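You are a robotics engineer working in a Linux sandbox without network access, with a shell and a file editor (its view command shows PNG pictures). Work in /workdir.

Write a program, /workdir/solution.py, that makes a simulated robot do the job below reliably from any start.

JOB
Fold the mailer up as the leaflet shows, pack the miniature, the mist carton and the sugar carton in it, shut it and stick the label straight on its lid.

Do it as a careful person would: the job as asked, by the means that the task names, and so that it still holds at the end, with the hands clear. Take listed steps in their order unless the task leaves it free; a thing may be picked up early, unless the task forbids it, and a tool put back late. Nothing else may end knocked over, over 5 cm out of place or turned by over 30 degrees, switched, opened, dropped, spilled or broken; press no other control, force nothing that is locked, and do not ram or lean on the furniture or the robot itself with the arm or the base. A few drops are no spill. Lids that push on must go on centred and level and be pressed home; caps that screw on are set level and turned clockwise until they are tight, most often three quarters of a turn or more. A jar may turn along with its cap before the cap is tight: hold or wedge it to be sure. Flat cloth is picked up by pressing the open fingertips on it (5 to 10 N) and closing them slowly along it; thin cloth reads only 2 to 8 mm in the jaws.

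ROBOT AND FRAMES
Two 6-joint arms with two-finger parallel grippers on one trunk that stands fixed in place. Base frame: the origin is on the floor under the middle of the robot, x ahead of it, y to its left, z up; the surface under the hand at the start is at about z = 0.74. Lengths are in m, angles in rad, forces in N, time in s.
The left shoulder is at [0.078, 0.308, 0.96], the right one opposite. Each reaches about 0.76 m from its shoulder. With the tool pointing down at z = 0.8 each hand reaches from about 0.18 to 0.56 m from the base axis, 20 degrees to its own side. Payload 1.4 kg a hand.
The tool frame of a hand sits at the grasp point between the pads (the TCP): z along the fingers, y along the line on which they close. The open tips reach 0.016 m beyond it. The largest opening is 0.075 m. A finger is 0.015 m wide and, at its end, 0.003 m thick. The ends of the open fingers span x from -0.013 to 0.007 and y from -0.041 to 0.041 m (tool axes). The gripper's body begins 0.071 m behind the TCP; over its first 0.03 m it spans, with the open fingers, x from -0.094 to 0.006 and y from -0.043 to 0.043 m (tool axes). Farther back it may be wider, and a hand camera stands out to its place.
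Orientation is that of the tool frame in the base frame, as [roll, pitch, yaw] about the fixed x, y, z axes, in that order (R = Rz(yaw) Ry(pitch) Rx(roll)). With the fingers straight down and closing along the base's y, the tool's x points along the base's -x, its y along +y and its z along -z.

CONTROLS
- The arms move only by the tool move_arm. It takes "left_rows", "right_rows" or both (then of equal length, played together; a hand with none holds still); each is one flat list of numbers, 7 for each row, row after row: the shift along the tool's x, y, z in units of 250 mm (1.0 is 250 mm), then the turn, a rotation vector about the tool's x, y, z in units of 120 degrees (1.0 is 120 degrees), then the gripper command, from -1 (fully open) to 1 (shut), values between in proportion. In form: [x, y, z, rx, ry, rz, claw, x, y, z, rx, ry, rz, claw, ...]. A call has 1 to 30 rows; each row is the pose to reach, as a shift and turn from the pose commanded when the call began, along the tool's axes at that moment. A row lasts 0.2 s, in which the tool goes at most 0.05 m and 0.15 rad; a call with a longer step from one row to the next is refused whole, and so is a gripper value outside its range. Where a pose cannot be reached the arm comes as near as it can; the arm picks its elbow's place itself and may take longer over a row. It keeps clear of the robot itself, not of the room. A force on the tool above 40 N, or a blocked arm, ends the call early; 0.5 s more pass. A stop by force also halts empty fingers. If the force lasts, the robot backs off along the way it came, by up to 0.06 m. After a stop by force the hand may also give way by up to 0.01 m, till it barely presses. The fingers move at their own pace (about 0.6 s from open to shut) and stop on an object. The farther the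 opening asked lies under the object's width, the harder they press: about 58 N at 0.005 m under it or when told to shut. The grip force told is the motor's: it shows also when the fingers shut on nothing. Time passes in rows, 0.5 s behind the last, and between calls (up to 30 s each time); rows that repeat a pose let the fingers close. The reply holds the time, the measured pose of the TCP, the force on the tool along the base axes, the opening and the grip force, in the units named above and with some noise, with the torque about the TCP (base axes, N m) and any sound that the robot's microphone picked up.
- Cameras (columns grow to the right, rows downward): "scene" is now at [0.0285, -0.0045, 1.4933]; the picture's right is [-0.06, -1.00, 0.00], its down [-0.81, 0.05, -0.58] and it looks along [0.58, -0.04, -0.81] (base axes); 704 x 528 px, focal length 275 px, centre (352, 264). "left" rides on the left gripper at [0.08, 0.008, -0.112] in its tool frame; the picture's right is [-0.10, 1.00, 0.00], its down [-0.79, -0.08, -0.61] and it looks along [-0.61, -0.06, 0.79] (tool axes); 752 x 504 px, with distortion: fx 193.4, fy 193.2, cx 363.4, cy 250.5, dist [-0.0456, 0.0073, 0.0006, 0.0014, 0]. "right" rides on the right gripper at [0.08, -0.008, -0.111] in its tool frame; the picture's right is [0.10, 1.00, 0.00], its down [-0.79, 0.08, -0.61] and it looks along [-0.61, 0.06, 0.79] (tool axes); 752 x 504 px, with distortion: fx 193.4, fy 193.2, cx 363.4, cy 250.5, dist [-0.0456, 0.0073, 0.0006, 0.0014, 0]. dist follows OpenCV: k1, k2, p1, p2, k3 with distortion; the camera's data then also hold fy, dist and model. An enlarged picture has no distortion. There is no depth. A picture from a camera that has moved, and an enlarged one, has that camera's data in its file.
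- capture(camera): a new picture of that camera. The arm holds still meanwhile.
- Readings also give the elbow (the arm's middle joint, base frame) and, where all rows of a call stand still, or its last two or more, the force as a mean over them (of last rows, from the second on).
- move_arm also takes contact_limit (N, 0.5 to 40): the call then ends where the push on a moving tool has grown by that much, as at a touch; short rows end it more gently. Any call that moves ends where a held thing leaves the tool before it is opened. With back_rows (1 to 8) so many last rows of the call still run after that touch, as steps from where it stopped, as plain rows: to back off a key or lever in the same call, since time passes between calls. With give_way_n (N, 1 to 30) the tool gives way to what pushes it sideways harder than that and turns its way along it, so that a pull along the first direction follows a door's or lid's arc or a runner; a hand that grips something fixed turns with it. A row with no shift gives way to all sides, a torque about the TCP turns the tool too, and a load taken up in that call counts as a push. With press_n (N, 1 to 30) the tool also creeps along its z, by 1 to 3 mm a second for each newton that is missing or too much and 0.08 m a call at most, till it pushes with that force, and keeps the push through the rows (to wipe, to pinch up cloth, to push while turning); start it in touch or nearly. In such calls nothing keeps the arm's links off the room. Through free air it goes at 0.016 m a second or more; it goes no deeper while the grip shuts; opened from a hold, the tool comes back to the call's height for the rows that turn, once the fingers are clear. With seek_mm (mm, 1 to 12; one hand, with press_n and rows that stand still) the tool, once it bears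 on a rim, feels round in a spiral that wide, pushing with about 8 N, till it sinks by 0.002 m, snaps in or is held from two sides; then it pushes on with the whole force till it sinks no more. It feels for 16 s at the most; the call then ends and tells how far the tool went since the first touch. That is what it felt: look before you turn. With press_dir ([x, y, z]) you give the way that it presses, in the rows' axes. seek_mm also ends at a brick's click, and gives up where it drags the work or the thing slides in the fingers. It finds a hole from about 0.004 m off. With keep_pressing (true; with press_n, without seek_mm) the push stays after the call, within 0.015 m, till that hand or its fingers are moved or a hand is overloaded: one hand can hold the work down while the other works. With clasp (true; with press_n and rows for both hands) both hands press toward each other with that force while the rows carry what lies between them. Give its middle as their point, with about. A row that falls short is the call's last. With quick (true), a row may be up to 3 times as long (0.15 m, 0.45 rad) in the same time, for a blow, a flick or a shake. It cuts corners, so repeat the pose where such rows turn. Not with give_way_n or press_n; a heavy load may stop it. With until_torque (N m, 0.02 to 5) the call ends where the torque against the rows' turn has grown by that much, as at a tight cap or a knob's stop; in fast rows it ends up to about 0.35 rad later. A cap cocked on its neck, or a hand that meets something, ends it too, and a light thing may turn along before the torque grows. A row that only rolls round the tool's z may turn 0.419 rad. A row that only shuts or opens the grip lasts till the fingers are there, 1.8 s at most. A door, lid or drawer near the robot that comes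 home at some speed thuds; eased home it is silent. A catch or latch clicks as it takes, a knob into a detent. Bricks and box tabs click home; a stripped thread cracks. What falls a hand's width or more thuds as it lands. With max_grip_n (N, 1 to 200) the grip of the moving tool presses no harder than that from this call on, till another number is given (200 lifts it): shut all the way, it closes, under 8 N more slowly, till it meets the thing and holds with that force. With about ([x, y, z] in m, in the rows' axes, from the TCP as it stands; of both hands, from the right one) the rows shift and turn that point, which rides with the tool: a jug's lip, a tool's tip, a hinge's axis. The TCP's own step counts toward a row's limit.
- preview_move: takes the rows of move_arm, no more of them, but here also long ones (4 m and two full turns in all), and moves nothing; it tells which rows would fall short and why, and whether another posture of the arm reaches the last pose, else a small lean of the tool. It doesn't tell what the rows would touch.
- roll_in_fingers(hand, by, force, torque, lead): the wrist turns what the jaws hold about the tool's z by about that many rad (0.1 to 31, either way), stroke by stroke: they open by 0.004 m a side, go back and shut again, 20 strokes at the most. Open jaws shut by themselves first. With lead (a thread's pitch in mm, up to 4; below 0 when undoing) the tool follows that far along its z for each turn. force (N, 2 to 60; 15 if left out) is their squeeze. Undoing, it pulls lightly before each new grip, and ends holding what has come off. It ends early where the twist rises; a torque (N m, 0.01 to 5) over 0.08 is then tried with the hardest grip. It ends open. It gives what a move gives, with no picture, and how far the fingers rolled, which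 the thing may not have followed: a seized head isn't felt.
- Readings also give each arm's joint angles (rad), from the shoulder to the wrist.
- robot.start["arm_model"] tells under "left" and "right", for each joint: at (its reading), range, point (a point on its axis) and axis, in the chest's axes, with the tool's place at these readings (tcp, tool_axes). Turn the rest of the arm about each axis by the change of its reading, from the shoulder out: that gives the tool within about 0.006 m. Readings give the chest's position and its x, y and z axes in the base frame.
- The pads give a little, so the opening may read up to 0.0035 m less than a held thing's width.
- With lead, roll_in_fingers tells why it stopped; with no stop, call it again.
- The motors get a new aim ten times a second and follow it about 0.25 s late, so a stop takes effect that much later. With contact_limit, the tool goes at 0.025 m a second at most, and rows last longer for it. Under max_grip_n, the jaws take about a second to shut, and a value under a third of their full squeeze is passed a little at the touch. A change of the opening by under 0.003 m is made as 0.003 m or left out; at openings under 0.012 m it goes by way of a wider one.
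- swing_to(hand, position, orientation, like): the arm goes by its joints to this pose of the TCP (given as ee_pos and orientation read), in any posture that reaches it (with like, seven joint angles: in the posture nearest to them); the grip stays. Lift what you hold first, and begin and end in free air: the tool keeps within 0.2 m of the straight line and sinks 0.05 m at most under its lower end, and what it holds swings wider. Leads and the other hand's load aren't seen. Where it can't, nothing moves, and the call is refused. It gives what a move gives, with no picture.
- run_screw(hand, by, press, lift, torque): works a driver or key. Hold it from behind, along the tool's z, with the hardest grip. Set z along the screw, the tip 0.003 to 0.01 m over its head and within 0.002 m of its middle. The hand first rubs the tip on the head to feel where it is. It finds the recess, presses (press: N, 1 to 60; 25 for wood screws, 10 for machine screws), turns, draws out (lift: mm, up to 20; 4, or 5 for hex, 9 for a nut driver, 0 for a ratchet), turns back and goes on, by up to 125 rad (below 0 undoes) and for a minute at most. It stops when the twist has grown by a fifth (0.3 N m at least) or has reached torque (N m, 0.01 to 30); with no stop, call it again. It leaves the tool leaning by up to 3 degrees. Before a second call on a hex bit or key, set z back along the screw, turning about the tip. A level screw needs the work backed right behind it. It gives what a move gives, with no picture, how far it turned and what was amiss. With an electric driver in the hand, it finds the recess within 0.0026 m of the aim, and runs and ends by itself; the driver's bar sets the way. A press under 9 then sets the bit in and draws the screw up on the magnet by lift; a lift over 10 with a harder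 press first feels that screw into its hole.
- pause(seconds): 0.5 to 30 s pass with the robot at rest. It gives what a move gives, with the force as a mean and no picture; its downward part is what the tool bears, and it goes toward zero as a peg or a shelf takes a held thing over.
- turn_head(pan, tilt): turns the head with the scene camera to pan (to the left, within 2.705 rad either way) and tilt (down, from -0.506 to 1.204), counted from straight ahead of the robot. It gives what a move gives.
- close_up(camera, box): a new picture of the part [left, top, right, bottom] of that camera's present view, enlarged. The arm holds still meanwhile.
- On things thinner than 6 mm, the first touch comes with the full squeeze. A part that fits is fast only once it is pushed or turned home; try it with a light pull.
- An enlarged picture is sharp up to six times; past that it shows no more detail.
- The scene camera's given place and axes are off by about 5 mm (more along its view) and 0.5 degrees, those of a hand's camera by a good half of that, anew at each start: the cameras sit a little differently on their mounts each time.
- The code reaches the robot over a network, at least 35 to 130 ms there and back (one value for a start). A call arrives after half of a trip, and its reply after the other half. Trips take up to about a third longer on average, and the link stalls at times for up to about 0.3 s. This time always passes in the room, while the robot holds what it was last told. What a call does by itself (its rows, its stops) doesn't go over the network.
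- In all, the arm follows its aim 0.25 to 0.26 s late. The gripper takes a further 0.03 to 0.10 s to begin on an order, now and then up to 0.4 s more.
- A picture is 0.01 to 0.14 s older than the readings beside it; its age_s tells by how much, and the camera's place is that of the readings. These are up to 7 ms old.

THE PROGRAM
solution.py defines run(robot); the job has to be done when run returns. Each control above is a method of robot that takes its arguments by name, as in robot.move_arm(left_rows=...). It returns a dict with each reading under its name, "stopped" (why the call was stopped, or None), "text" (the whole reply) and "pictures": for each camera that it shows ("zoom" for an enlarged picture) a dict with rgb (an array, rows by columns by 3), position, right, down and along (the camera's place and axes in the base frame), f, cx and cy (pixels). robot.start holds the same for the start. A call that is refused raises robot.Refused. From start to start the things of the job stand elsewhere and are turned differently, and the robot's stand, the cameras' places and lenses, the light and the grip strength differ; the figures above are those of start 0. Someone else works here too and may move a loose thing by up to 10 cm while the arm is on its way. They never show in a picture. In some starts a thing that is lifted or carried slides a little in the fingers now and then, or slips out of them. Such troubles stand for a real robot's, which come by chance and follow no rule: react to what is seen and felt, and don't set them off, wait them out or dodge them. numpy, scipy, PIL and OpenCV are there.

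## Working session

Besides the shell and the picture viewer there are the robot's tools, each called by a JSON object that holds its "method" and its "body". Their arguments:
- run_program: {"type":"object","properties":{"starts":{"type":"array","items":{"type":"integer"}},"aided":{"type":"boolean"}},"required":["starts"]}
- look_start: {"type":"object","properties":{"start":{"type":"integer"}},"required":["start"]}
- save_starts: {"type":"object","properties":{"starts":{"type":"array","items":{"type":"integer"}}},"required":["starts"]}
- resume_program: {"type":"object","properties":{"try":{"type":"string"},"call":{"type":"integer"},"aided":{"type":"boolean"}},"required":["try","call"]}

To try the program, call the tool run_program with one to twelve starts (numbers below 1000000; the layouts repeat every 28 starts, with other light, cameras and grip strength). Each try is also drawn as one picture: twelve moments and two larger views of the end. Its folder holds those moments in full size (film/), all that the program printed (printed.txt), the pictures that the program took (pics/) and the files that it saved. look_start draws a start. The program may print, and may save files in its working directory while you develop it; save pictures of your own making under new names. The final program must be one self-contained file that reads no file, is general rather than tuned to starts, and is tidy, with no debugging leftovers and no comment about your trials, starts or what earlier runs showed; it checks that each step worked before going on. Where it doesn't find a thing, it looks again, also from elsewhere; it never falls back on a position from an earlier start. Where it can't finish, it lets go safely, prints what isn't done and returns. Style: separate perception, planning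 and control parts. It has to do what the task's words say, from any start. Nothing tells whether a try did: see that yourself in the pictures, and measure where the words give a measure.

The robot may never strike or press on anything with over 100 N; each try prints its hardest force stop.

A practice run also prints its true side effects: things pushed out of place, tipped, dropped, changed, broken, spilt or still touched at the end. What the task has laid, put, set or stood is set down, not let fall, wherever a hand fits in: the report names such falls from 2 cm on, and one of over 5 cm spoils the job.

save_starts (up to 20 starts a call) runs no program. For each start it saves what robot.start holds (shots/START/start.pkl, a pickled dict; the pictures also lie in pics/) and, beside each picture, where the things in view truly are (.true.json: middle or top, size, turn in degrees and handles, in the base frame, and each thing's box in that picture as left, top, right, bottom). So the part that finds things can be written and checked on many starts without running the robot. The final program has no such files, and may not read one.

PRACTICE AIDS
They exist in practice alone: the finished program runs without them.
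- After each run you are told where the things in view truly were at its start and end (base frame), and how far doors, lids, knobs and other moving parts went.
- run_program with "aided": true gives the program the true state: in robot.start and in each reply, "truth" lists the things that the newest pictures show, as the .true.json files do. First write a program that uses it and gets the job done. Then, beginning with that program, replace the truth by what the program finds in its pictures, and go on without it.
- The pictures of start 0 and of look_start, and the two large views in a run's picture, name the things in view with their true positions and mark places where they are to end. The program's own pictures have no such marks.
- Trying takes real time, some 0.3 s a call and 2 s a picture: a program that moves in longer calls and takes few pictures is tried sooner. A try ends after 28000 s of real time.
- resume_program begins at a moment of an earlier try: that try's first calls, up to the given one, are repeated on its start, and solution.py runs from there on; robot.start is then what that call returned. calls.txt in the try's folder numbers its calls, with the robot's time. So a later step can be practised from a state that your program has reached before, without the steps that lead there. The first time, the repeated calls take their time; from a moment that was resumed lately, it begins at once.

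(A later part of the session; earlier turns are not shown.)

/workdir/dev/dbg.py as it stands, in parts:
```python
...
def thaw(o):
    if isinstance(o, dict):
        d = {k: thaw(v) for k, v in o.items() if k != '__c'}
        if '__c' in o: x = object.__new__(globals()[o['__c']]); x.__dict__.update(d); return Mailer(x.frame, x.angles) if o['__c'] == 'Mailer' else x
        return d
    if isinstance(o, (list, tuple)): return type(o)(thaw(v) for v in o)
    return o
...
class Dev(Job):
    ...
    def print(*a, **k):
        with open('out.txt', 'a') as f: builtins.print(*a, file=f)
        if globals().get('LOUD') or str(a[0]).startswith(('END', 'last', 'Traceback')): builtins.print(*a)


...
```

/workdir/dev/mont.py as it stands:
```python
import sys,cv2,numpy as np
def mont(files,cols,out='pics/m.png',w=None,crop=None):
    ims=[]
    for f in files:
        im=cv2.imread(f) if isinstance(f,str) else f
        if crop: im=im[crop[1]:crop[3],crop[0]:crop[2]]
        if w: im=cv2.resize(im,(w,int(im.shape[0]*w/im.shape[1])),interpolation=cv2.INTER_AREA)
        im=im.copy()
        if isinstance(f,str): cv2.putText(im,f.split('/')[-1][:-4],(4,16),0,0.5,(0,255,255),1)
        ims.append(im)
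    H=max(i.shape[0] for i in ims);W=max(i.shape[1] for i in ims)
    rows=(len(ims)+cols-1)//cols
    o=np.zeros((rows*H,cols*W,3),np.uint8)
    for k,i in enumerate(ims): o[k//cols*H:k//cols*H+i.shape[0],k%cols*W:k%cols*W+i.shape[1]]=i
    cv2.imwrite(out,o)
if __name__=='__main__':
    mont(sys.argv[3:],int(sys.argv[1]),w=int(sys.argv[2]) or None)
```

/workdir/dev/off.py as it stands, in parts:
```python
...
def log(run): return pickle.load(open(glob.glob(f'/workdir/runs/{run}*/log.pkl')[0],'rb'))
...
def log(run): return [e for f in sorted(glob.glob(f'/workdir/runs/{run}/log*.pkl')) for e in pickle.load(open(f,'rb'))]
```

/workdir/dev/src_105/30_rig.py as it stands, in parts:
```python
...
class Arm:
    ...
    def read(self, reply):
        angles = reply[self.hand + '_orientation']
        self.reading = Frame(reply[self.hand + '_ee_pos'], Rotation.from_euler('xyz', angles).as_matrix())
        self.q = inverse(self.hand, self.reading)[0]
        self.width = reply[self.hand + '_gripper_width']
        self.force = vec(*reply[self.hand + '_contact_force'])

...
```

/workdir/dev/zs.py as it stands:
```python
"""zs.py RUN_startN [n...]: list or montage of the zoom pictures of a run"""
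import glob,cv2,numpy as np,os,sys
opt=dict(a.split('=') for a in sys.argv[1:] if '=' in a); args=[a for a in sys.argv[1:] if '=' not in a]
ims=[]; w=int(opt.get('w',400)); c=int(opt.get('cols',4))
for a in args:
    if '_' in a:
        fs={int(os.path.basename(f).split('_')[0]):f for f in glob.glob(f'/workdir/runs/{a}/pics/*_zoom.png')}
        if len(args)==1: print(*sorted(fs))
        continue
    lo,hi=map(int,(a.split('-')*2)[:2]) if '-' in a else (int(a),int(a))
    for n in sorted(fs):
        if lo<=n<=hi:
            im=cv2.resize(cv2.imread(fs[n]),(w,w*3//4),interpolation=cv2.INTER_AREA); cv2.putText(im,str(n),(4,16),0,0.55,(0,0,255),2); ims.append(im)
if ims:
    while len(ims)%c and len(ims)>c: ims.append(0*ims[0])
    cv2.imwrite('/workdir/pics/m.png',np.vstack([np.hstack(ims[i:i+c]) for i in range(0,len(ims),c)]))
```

View /workdir/pics/m.png

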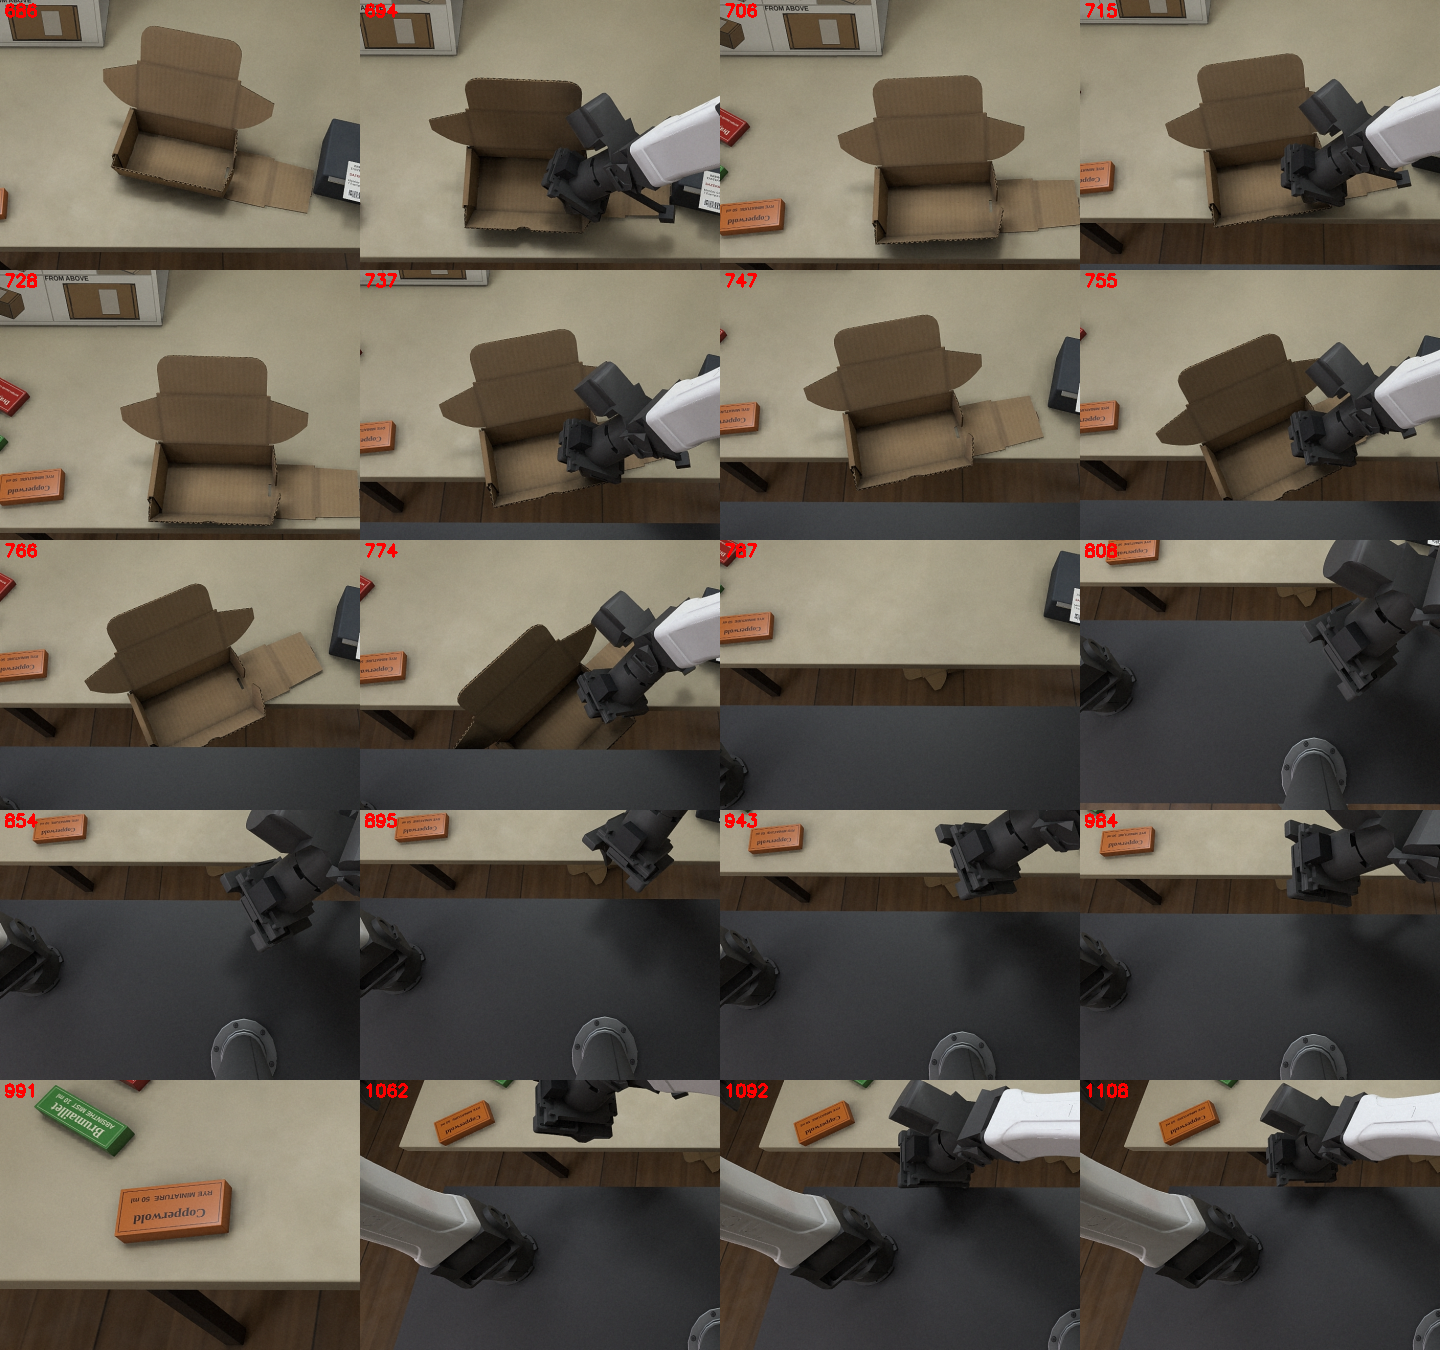

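```bash
cd /workdir && python3 dev/zs.py 105_start417 563 614 625 629 686 689 694 706 w=560 cols=3; sed -n 105,192p src/20_poses.py; sed -n 1,38p src/05_model.py
```

```text
FRONT_WALL = Sweep((45, -46.5), -BACK, 66.5, 170, (25, 30), 0, 30)


def under_front_ear(x, z, width):
    return pose((x, -80, z), (55, 0), 90, width, finger=-UP)


def on_front_ear(angle, width=0, up=0, wall=90):
    return pose(on('front earR', (115, -88.5, 1.5), front=wall, **{'front earR': angle}) + up * UP, (0, 0), min(180 - angle, 160), width)


def on_front_wall(z=42, width=0, down=0, y=-46.5):
    return pose((55, y, z), (25, 0), 0, width, -down * UP)


def on_box_front(width=0, up=0, down=0):
    return pose((45 + 0.3 * up, -46.5, 46 + up), (42, 0), 0, width, -down * UP)


def on_back_ear(wall, lean, width=0, up=0, down=0):
    grip = on('back earR', (121, 88.5, 1.5), back=wall, **{'back earR': 90})
    return pose(grip + 13 * vec(0, sin(lean), -cos(lean)) + up * UP, (0, lean), 90, width, -down * UP)


def against_lid(angle, clear=0):
    return pose(on('flap', (-40, 245, 6 + clear), back=90, lid=angle), (45, 15 - angle / 3), 20, push=(clear == 0) * vec(0, cos(angle), sin(angle)))


def under_side(x, z):
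    return pose((x, 5, z), (50, 0))


def behind_side(angle):
    """The inner fingertip behind the side's flat strip, which stands at that angle."""
    lean = np.interp(angle, (30, 90), (50, 30)), np.interp(angle, (0, 90), (0, 15))
    return pose(on('outerR', (205, -5, -2), outerR=angle), lean, 90, np.interp(angle, (45, 90), (0, 58)), vec(-sin(angle), 0, cos(angle)), -OUT)


def over_side(angle):
    """The inner fingertip on the inner wall, rolled over by that angle, the other behind the outer wall."""
    spot = np.interp(angle, (60, 150), (212, 218)), np.interp(angle, (60, 150), (-5, 6)), -1.5
    lean = np.interp(angle, (0, 90, 150), (30, 20, 0)), np.interp(angle, (0, 25), (15, 20))
    width = np.interp(angle, (90, 120, 150), (60, 56, 39))
    push = np.interp(angle, (60, 120), (1.2, 2)) * vec(-cos(angle), 0, -sin(angle))
    return pose(on('innerR', spot, outerR=90, topR=angle / 2, innerR=angle / 2), lean, 90, width, push, -OUT)


def inside_side(z, out, down=0.):
    """One fingertip low on the rolled inner wall, the other clear of the outer one."""
    return pose((83, 6, z), (-6, 20), 90, 32, out * OUT - down * UP, -OUT)


def astride_side(width, z=14, push=(0, 0, 0), y=-5):
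    return pose((90, y, z), (0, 20), 90, width, push)


def behind_wing(angle, lid, clear=0., press=1.):
    """The front fingertip on the wing's outer face; from 100 degrees on, the rear one closes in behind the lid."""
    place = on('wingR', (124, 163, -2 - clear), back=90, lid=lid, wingR=angle)
    width = min(70, 42 * sin(angle) + 2 + np.interp(angle, (100, 140, 170), (20, 3, -1.5))) if angle > 90 else 70
    push = press * (angle < 125) * 1.3 * vec(-sin(angle), -cos(angle), 0)
    return pose(place, (58, 0), 0, width, push, -BACK).tilted(-8)


def on_flap(angle, lid, width=0., clear=0., skew=0.):
    """The jaws round the flap's corner."""
    place = on('flap', (50 + 0.77 * clear, 230 + 0.64 * clear, 1.5), back=90, lid=lid, flap=angle)
    return pose(place, (50, 0), 0, width).tilted(lid + angle + skew)


def on_side_top(x, up=0, down=0):
    return pose((x, -24, 74 + up), (63, 0), 0, 30, -down * UP)


def over_flap(lid, flap, clear=0., width=72):
    """The front fingertip on the flap's outer face, with the push that the two creases take."""
    place = on('flap', (10, 245, -1.5 - clear), back=90, lid=lid, flap=flap)
    normal = np.interp(flap, (50, 100, 115), (0.5, 3.5, 5.5))
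    along = (np.interp(lid, (-20, 20), (0, 150)) - normal * (42 + 90 * cos(flap))) / (90 * sin(flap))
    push = normal * -vec(0, cos(lid + flap), sin(lid + flap)) + along * vec(0, -sin(lid + flap), cos(lid + flap))
    return pose(place, (12, 25), 0, width, push * (clear == 0), -BACK)


def on_lid(lid, lean, width, force, back=0.):
    """The rear fingertip on the lid."""
    place = on('lid', (10, 155, -1), back=90, lid=lid)
    return pose(place, (12, lean), 0, width, back * BACK - force * UP, BACK)



# ----------------------------------------------------------------------------------------------
# The mailer and the hands as shapes
# ----------------------------------------------------------------------------------------------

def mirrored(half):
    return half + [(-x, y) for x, y in half[::-1]]


def panel_table():
    """Each panel's parent, a point of its crease, the way it runs from there, and its outline (mm, lying flat)."""
    table = {
        'floor': (None, (0, 0), (0, 1), mirrored([(93.3, -46.5), (93.3, 46.5)])),
        'front': ('floor', (0, -46.5), (0, -1),
                  mirrored([(3, -102.3), (9, -106.5), (11, -113), (90.5, -113), (90.5, -46.5)])),
        'back': ('floor', (0, 46.5), (0, 1), mirrored([(90.5, 46.5), (90.5, 113.5)])),
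        'lid': ('back', (0, 113.5), (0, 1), mirrored([(82.7, 113.5), (82.7, 203.4)])),
        'flap': ('lid', (0, 203.4), (0, 1), mirrored([(78, 203.4), (78, 241), (76, 250), (71, 258), (63, 263), (54, 265)]))}
    ear = [(90, 50), (128, 50), (132, 54), (132, 95.3), (107, 110.5), (90, 111.5)]
    for side, s in (('L', -1), ('R', 1)):
        for name, parent, crease, outline in (
                ('front ear', 'front', 90, [(x, -y) for x, y in ear[::-1]]),
                ('back ear', 'back', 90, ear),
                ('outer', 'floor', 93.3, [(93.3, -48), (160.4, -48), (160.4, 48), (93.3, 48)]),
                ('top', 'outer' + side, 160.4, [(160.4, -44.3), (167.3, -44.2), (167.3, 44.2), (160.4, 44.3)]),
                ('inner', 'top' + side, 167.3, [(167.3, -44.2), (231.5, -41), (231.5, 41), (167.3, 44.2)]),
                ('wing', 'lid', 82.4, [(82.4, 116), (92, 117), (102, 120.3), (112, 126), (122, 133.8), (131, 142.5),
                                       (139.7, 153.5), (139.7, 176.5), (82.4, 196.5)])):
            table[name + side] = (parent, (s * crease, 0), (s, 0), [(s * x, y) for x, y in outline[::s]])
    return {name: (parent, mm(*crease, 1.5), vec(*way, 0), np.array([(x, y, 1.5) for x, y in outline]) / 1000)
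            for name, (parent, crease, way, outline) in table.items()}


def lattice(low, high, step):
    axes = [np.linspace(a, b, max(2, int(np.ceil((b - a) / step)) + 1) if b > a else 1) for a, b in zip(low, high)]
    return np.stack(np.meshgrid(*axes), -1).reshape(-1, 3)
```

View /workdir/pics/m.png

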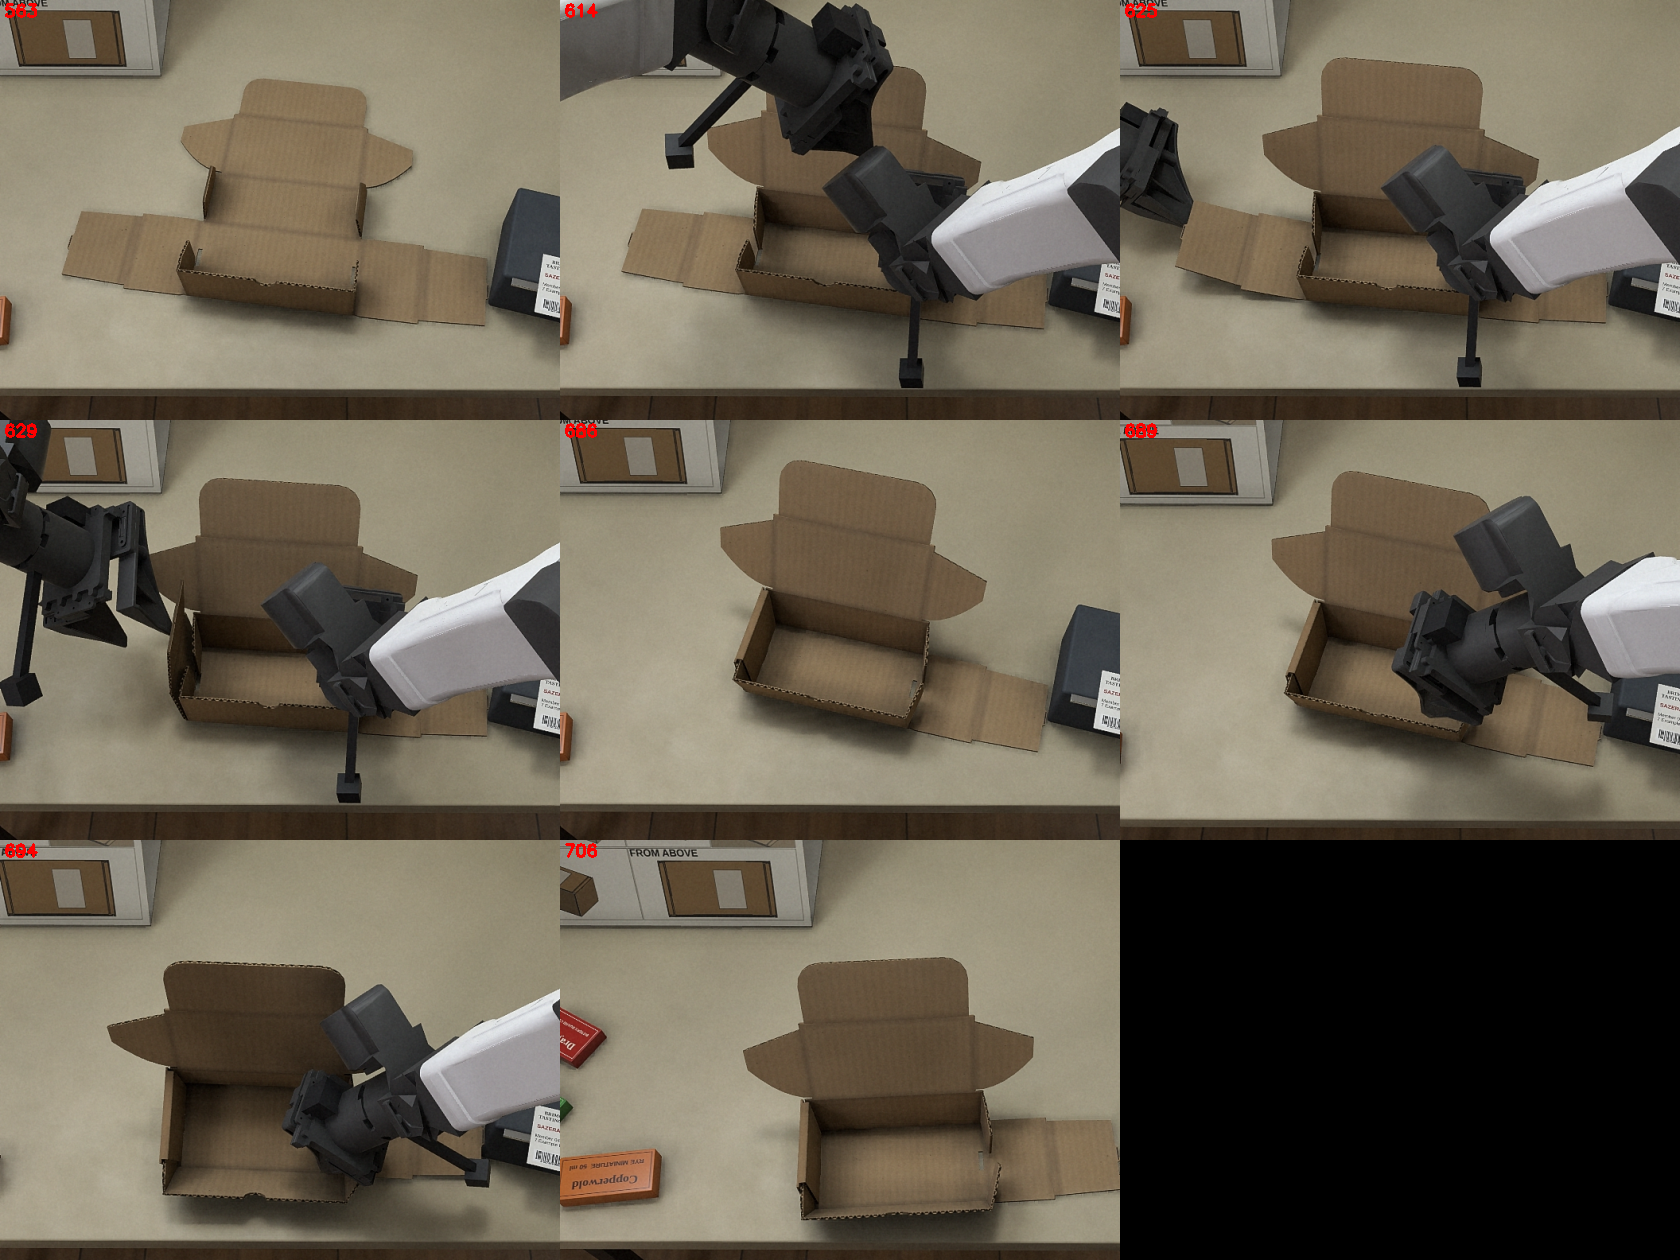

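```bash
cd /workdir && python3 - <<'E'
exec(open('/workdir/dev/off.py').read())
for d in sorted(glob.glob('/workdir/runs/098_start*')+glob.glob('/workdir/runs/087_start*')):
    L=log(d.split('/')[-1]); out=[]
    for e in L:
        if e['step']==5 or (e['step']==6 and sum(o.startswith('|') for o in out)<3):
            t=thaw(e['true'])
            if t: out.append(('|' if e['step']==6 else '')+(f"{e['tag'][:3]}:" if e['tag'] in('90','inside','park') else '')+f"{t.angles['front']:.0f}")
    o=[a for a,b in zip(out,['']+out) if a!=b]
    print(d.split('/')[-1][9:],*o)
E
python3 dev/zs.py 105_start417 629 686 102_start25 627 665 w=704 cols=2
```

```text
144 86 90 93 90 91 86 85 90:85 ins:85 85 par:85 par:88 88 |88 |90 |par:90
151 90 92 93 92 90 89 90:89 ins:89 89 par:89 89 |89 |90 |par:90
154 88 par:88 88 91 93 91 92 88 90:88 ins:88 88 par:88 88 |88 |90 |par:90
156 87 91 93 92 87 90:87 ins:87 87 par:88 88 |88 |90 |par:90
17 89 90 93 92 89 88 90:88 ins:88 88 par:88 88 |88 |89 |par:90
173 87 par:87 87 90 93 91 87 86 90:86 ins:86 86 par:88 88 |88 |90 |par:90
174 87 par:87 87 90 93 91 87 86 90:86 ins:86 86 par:88 88 |88 |90 |par:90
177 87 91 93 91 87 86 90:86 ins:86 86 par:88 88 |88 |90 |par:90
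186 87 90 93 91 87 86 90:86 ins:86 86 par:88 88 |88 |90 |par:90
187 87 91 93 92 91 87 86 90:86 ins:86 86 par:88 88 |88 |90 |par:90
33 87 par:87 87 90 93 91 92 87 90:87 ins:87 87 par:88 88 |88 |89 |par:90
8 87 91 93 91 92 87 86 90:86 ins:86 86 par:88 88 |88 |90 |par:90
288 86 91 93 92 86 85 90:85 ins:85 85 par:85 par:88 88 |88 |90 |par:91
291 88 90 93 91 88 87 90:87 ins:87 87 par:88 88 |88 |89 |par:90
297 87 90 93 87 86 90:86 ins:86 86 par:88 88 |88 |90 |par:90
308 88 90 92 91 90 88 87 90:87 ins:87 87 par:88 88 |88 |90 |par:90
309 86 90 93 91 86 90:86 ins:86 86 par:88 88 |88 |89 |par:90
312 86 91 93 91 86 85 90:85 ins:85 85 par:88 88 par:88 88 |88 |90 |par:90
313 87 91 93 91 87 86 90:86 ins:86 86 par:88 88 |88 |90 |par:90
314 86 par:86 86 91 93 92 86 85 90:85 ins:85 85 par:88 88 |88 |89 |par:91
316 88 90 93 90 91 89 88 90:88 ins:88 88 par:88 88 |88 |90 |par:91
322 86 91 93 86 85 90:85 ins:85 85 par:88 88 |88 |90 |par:91
325 87 91 93 92 87 86 90:86 ins:86 86 par:88 88 |88 |89 |par:90
326 87 90 93 90 91 87 90:87 ins:87 87 par:88 88 |88 |90 |par:90
```

View /workdir/pics/m.png

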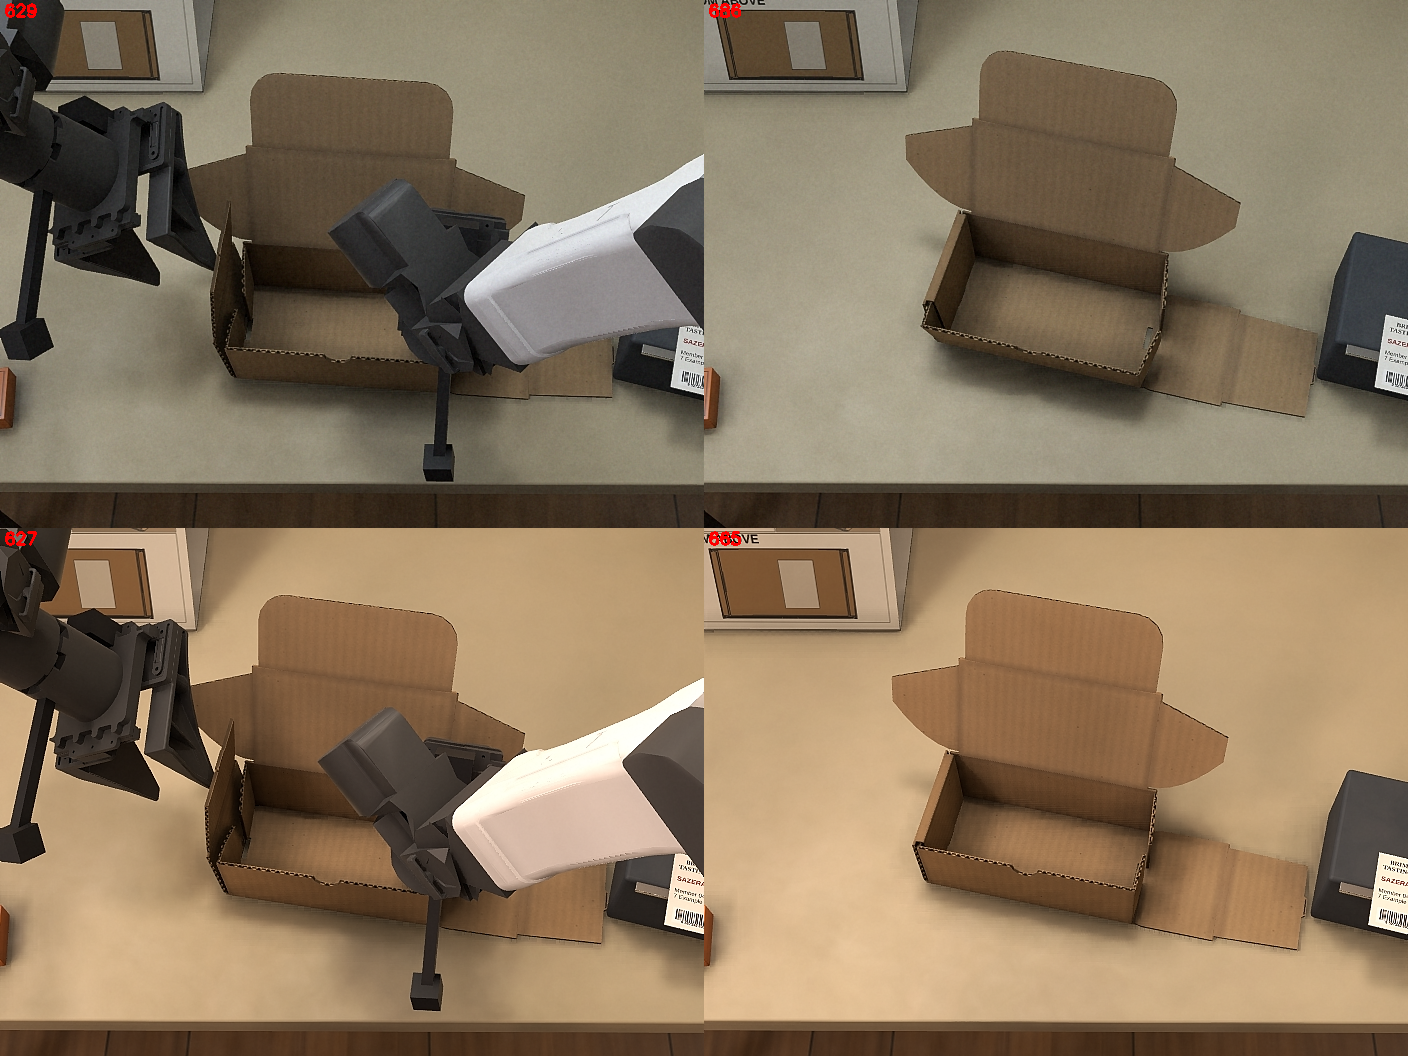

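```bash
cd /workdir && cat > dev/cl.py <<'E'
"""cl.py RUN_startN picA picB: the calls between two zoom pictures"""
import sys,glob,os
r=sys.argv[1]; a,b=map(int,sys.argv[2:4])
z=sorted(int(os.path.basename(f).split('_')[0]) for f in glob.glob(f'/workdir/runs/{r}/pics/*_zoom.png'))
C=[l.split() for l in open(f'/workdir/runs/{r}/calls.txt')]; cu=[int(c[0]) for c in C if c[3]=='close_up']; m=dict(zip(z,cu)); inv=dict(zip(cu,z))
t=None
for c in C[m[a]-1:m[b]]:
    if c[3]!='preview_move':
        print(f"{c[0]}:"+(f"PIC{inv[int(c[0])]}" if c[3]=='close_up' else c[3][0]+f"{float(c[1])-t:.1f}"),end=' ')
    t=float(c[1])
print()
E
python3 dev/cl.py 105_start417 629 686; python3 dev/cl.py 102_start25 627 665; python3 dev/cl.py 105_start405 657 685;  python3 dev/cl.py 105_start403 187 258; tail -32 runs/105_start412/calls.txt | awk '{printf "%s %s %s | ", $1,$2,substr($4,1,4)}'; ls runs/105_start417/film; ls runs/105_start417/pics | grep png | sort -n | awk -F_ '$1>=629 && $1<=686' | tr '\n' ' '
```

```text
582:PIC629 584:m4.5 586:m1.9 588:m1.4 590:m2.2 592:m2.0 594:m1.8 596:m2.1 598:m2.1 600:m1.7 602:m2.2 604:m2.2 606:m2.0 608:m2.2 610:m2.2 612:m2.0 614:m2.2 616:m2.1 618:m1.9 620:m2.4 622:m2.4 624:m1.1 626:m2.6 628:m1.4 630:m4.6 632:m1.0 634:m1.2 636:m3.7 637:PIC686 
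580:PIC627 582:m4.5 584:m1.9 586:m1.4 588:m2.0 590:m2.0 592:m1.8 594:m2.2 596:m2.3 598:m1.7 600:m2.2 602:m2.2 604:m1.0 606:m2.6 608:m1.4 610:m4.6 612:m1.0 614:m1.3 616:m3.6 617:PIC665 
606:PIC657 608:m2.3 610:m1.1 612:m2.0 614:m1.0 616:m2.0 617:PIC668 618:PIC669 619:PIC670 620:PIC671 621:PIC672 623:m6.0 625:m4.6 626:PIC678 627:PIC679 628:PIC680 629:PIC681 630:PIC682 632:m0.8 633:PIC685 
164:PIC187 166:m2.0 168:m6.6 170:m6.6 172:m1.4 174:m1.1 176:m0.6 178:m0.9 180:m1.0 182:m3.2 184:m1.1 186:m3.2 187:PIC212 188:PIC213 190:m4.6 192:m4.9 193:PIC219 195:m6.4 196:c0.1 198:m1.0 200:m0.8 202:m0.8 204:m1.1 206:m2.9 208:m1.2 210:m1.3 212:m0.8 214:m0.8 216:m1.5 218:m1.6 220:m0.8 222:m1.0 224:m5.8 226:m7.1 228:m1.5 229:PIC258 
140 151.9 clos | 141 152.1 prev | 142 154.0 move | 143 154.1 prev | 144 160.7 move | 145 160.8 prev | 146 167.3 move | 147 167.4 prev | 148 168.9 move | 149 169.0 prev | 150 169.7 move | 151 169.8 prev | 152 170.5 move | 153 170.6 prev | 154 170.6 prev | 155 172.4 move | 156 172.4 prev | 157 172.5 prev | 158 173.2 move | 159 173.3 prev | 160 174.2 move | 161 174.3 prev | 162 174.3 prev | 163 175.1 move | 164 175.2 prev | 165 176.1 move | 166 176.2 prev | 167 176.2 prev | 168 177.1 move | 169 177.1 prev | 170 178.1 move | 171 178.2 prev | 00_0s.png
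01_32s.png
02_74s.png
03_119s.png
04_173s.png
05_245s.png
06_349s.png
07_496s.png
08_685s.png
09_803s.png
10_947s.png
11_1104s.png
629_zoom.png 686_zoom.png 
```

```bash
cd /workdir && cat > dev/peek.py <<'E'
def run(robot):
    r = robot.close_up(camera='scene', box=[232, 120, 472, 300])
    print({t['name'].replace('mailer ', ''): round(t['now']) for t in r.get('truth', []) if 'now' in t}, [(t['centre'], t['yaw'], t['tilt']) for t in r.get('truth', []) if t['name'] == 'mailer'])
    for h in ('left', 'right'):
        print(h, *(robot.start.get(h + k) for k in ('_ee_pos', '_orientation', '_contact_force', '_gripper_width', '_joint angles')))
E
cp dev/peek.py solution.py
```

```text
(no output)
```

{"method": "resume_program", "body": {"try": "105_start417", "call": 622, "aided": true}}

```text
start 417: the program ran to its end; ended at 746 s after 1 calls; force stops 0; side effects: gs box front is still touched; gs box right back ear is still touched; picture: runs/106_start417/film.png
truly, at the start (base frame, m): mailer middle [0.448, 0.048, 0.741], turned -37.0 degrees; miniature middle [0.331, 0.373, 0.75], turned 97.0 degrees; mailer inside top [0.45, 0.051, 0.743], turned -37.0 degrees; mist carton middle [0.606, 0.375, 0.748], turned 53.0 degrees; sugar carton middle [0.516, 0.405, 0.748], turned 73.0 degrees; label middle [0.345, -0.246, 0.815], turned -105.0 degrees; label feeder middle [0.393, -0.259, 0.777], turned -105.0 degrees; mailer right front ear middle [0.489, -0.081, 0.741], turned to -0.0 degrees (shut 90.0, open 0.0); mailer left inner wall middle [0.288, 0.168, 0.741], turned to -0.0 degrees (shut 90.0, open 0.0); mailer front wall middle [0.4, -0.016, 0.741], turned to -0.0 degrees (shut 90.0, open 0.0)
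truly, at the end (base frame, m): mailer middle [0.424, 0.062, 0.744], turned -108.0 degrees; miniature middle [0.331, 0.373, 0.75], turned 97.0 degrees; mailer inside top [0.428, 0.06, 0.745], turned -108.0 degrees; mist carton middle [0.431, 0.486, 0.748], turned 61.0 degrees; sugar carton middle [0.508, 0.461, 0.748], turned 60.0 degrees; label middle [0.345, -0.246, 0.815], turned -105.0 degrees; mailer right back ear middle [0.42, -0.037, 0.774], turned to 78.0 degrees (shut 90.0, open 0.0); mailer left front ear middle [0.417, 0.158, 0.782], turned to 89.3 degrees (shut 90.0, open 0.0); mailer left outer wall middle [0.453, 0.15, 0.779], turned to 89.6 degrees (shut 90.0, open 0.0); mailer right front ear middle [0.36, -0.016, 0.778], turned to 80.7 degrees (shut 90.0, open 0.0); mailer left inner wall middle [0.451, 0.143, 0.781], turned to 99.2 degrees (shut 90.0, open 0.0); mailer right outer wall middle [0.384, -0.059, 0.742], turned to 1.3 degrees (shut 90.0, open 0.0); mailer left wall top middle [0.452, 0.146, 0.813], turned to 80.1 degrees (shut 90.0, open 0.0); mailer left back ear middle [0.477, 0.138, 0.778], turned to 89.4 degrees (shut 90.0, open 0.0); mailer right wall top middle [0.373, -0.094, 0.742], turned to -0.0 degrees (shut 90.0, open 0.0); mailer right lid wing middle [0.452, -0.062, 0.848], turned to 1.2 degrees (shut 90.0, open 0.0)
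truly, parts that move: mailer right front ear turns from 90 (shut) to 0 (open) degrees: -0 at the start, -26.1 to 152.5 on the way, 80.7 at the end; mailer left inner wall turns from 90 (shut) to 0 (open) degrees: -0 at the start, -0 to 109.3 on the way, 99.2 at the end; mailer front wall turns from 90 (shut) to 0 (open) degrees: -0 at the start, -0 to 145.9 on the way, 85.6 at the end; mailer left lid wing turns from 90 (shut) to 0 (open) degrees: 0 at the start, 0 to 0.4 on the way, 0.4 at the end; mailer left back ear turns from 90 (shut) to 0 (open) degrees: 0 at the start, 0 to 162.1 on the way, 89.4 at the end; mailer left outer wall turns from 90 (shut) to 0 (open) degrees: -0 at the start, -3.1 to 90.2 on the way, 89.6 at the end; mailer left wall top turns from 90 (shut) to 0 (open) degrees: -0 at the start, -0.1 to 98.4 on the way, 80.1 at the end; mailer back wall turns from 90 (shut) to 0 (open) degrees: -0 at the start, -0.9 to 88.2 on the way, 88.2 at the end
{'right back ear': 78, 'left front ear': 89, 'left outer wall': 90, 'right front ear': 81, 'left inner wall': 99, 'right outer wall': 1, 'left wall top': 80, 'left back ear': 89, 'right wall top': 0, 'right lid wing': 1} [([0.424, 0.062, 0.744], -108.0, 1)]
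left [0.4061, 0.1574, 0.7728] [2.964, 0.342, 2.943] [0.6, 0.4, -1.0] 0.0312 [0.476, 0.564, 0.0, 1.986, 0.307, 1.836, 0.271]
right [0.403, -0.0436, 0.7752] [3.123, 0.759, 3.002] [-2.5, 2.6, 20.2] 0.0019 [0.792, 0.592, 0.0, 2.068, -0.049, 2.142, 0.764]
```

```bash
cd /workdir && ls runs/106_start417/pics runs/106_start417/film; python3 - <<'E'
import cv2,glob,numpy as np
a=cv2.imread(sorted(glob.glob('runs/106_start417/pics/*zoom.png'))[-1]); b=cv2.imread('runs/106_start417/film.png'); print(a.shape,b.shape)
cv2.imwrite('pics/m.png',cv2.resize(a,None,fx=1.5,fy=1.5))
E
```

```text
runs/106_start417/film:
00_0s.png
01_27s.png
02_67s.png
03_96s.png
04_128s.png
05_162s.png
06_231s.png
07_295s.png
08_371s.png
09_468s.png
10_650s.png
11_746s.png

runs/106_start417/pics:
672_zoom.json
672_zoom.png
(528, 704, 3) (1000, 1280, 3)
```

View /workdir/pics/m.png

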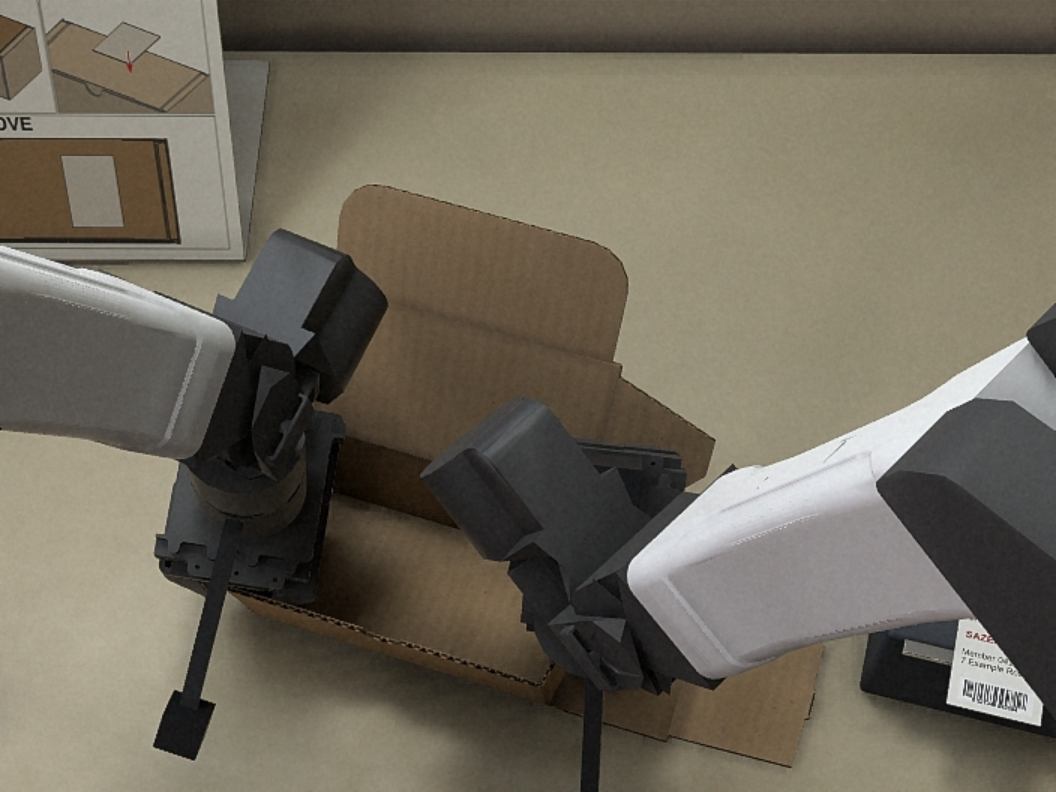

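```bash
cd /workdir; python3 dev/zs.py 105_start405 585 607 615 647 657 668 678 689 w=480 cols=3
```

```text
(no output)
```

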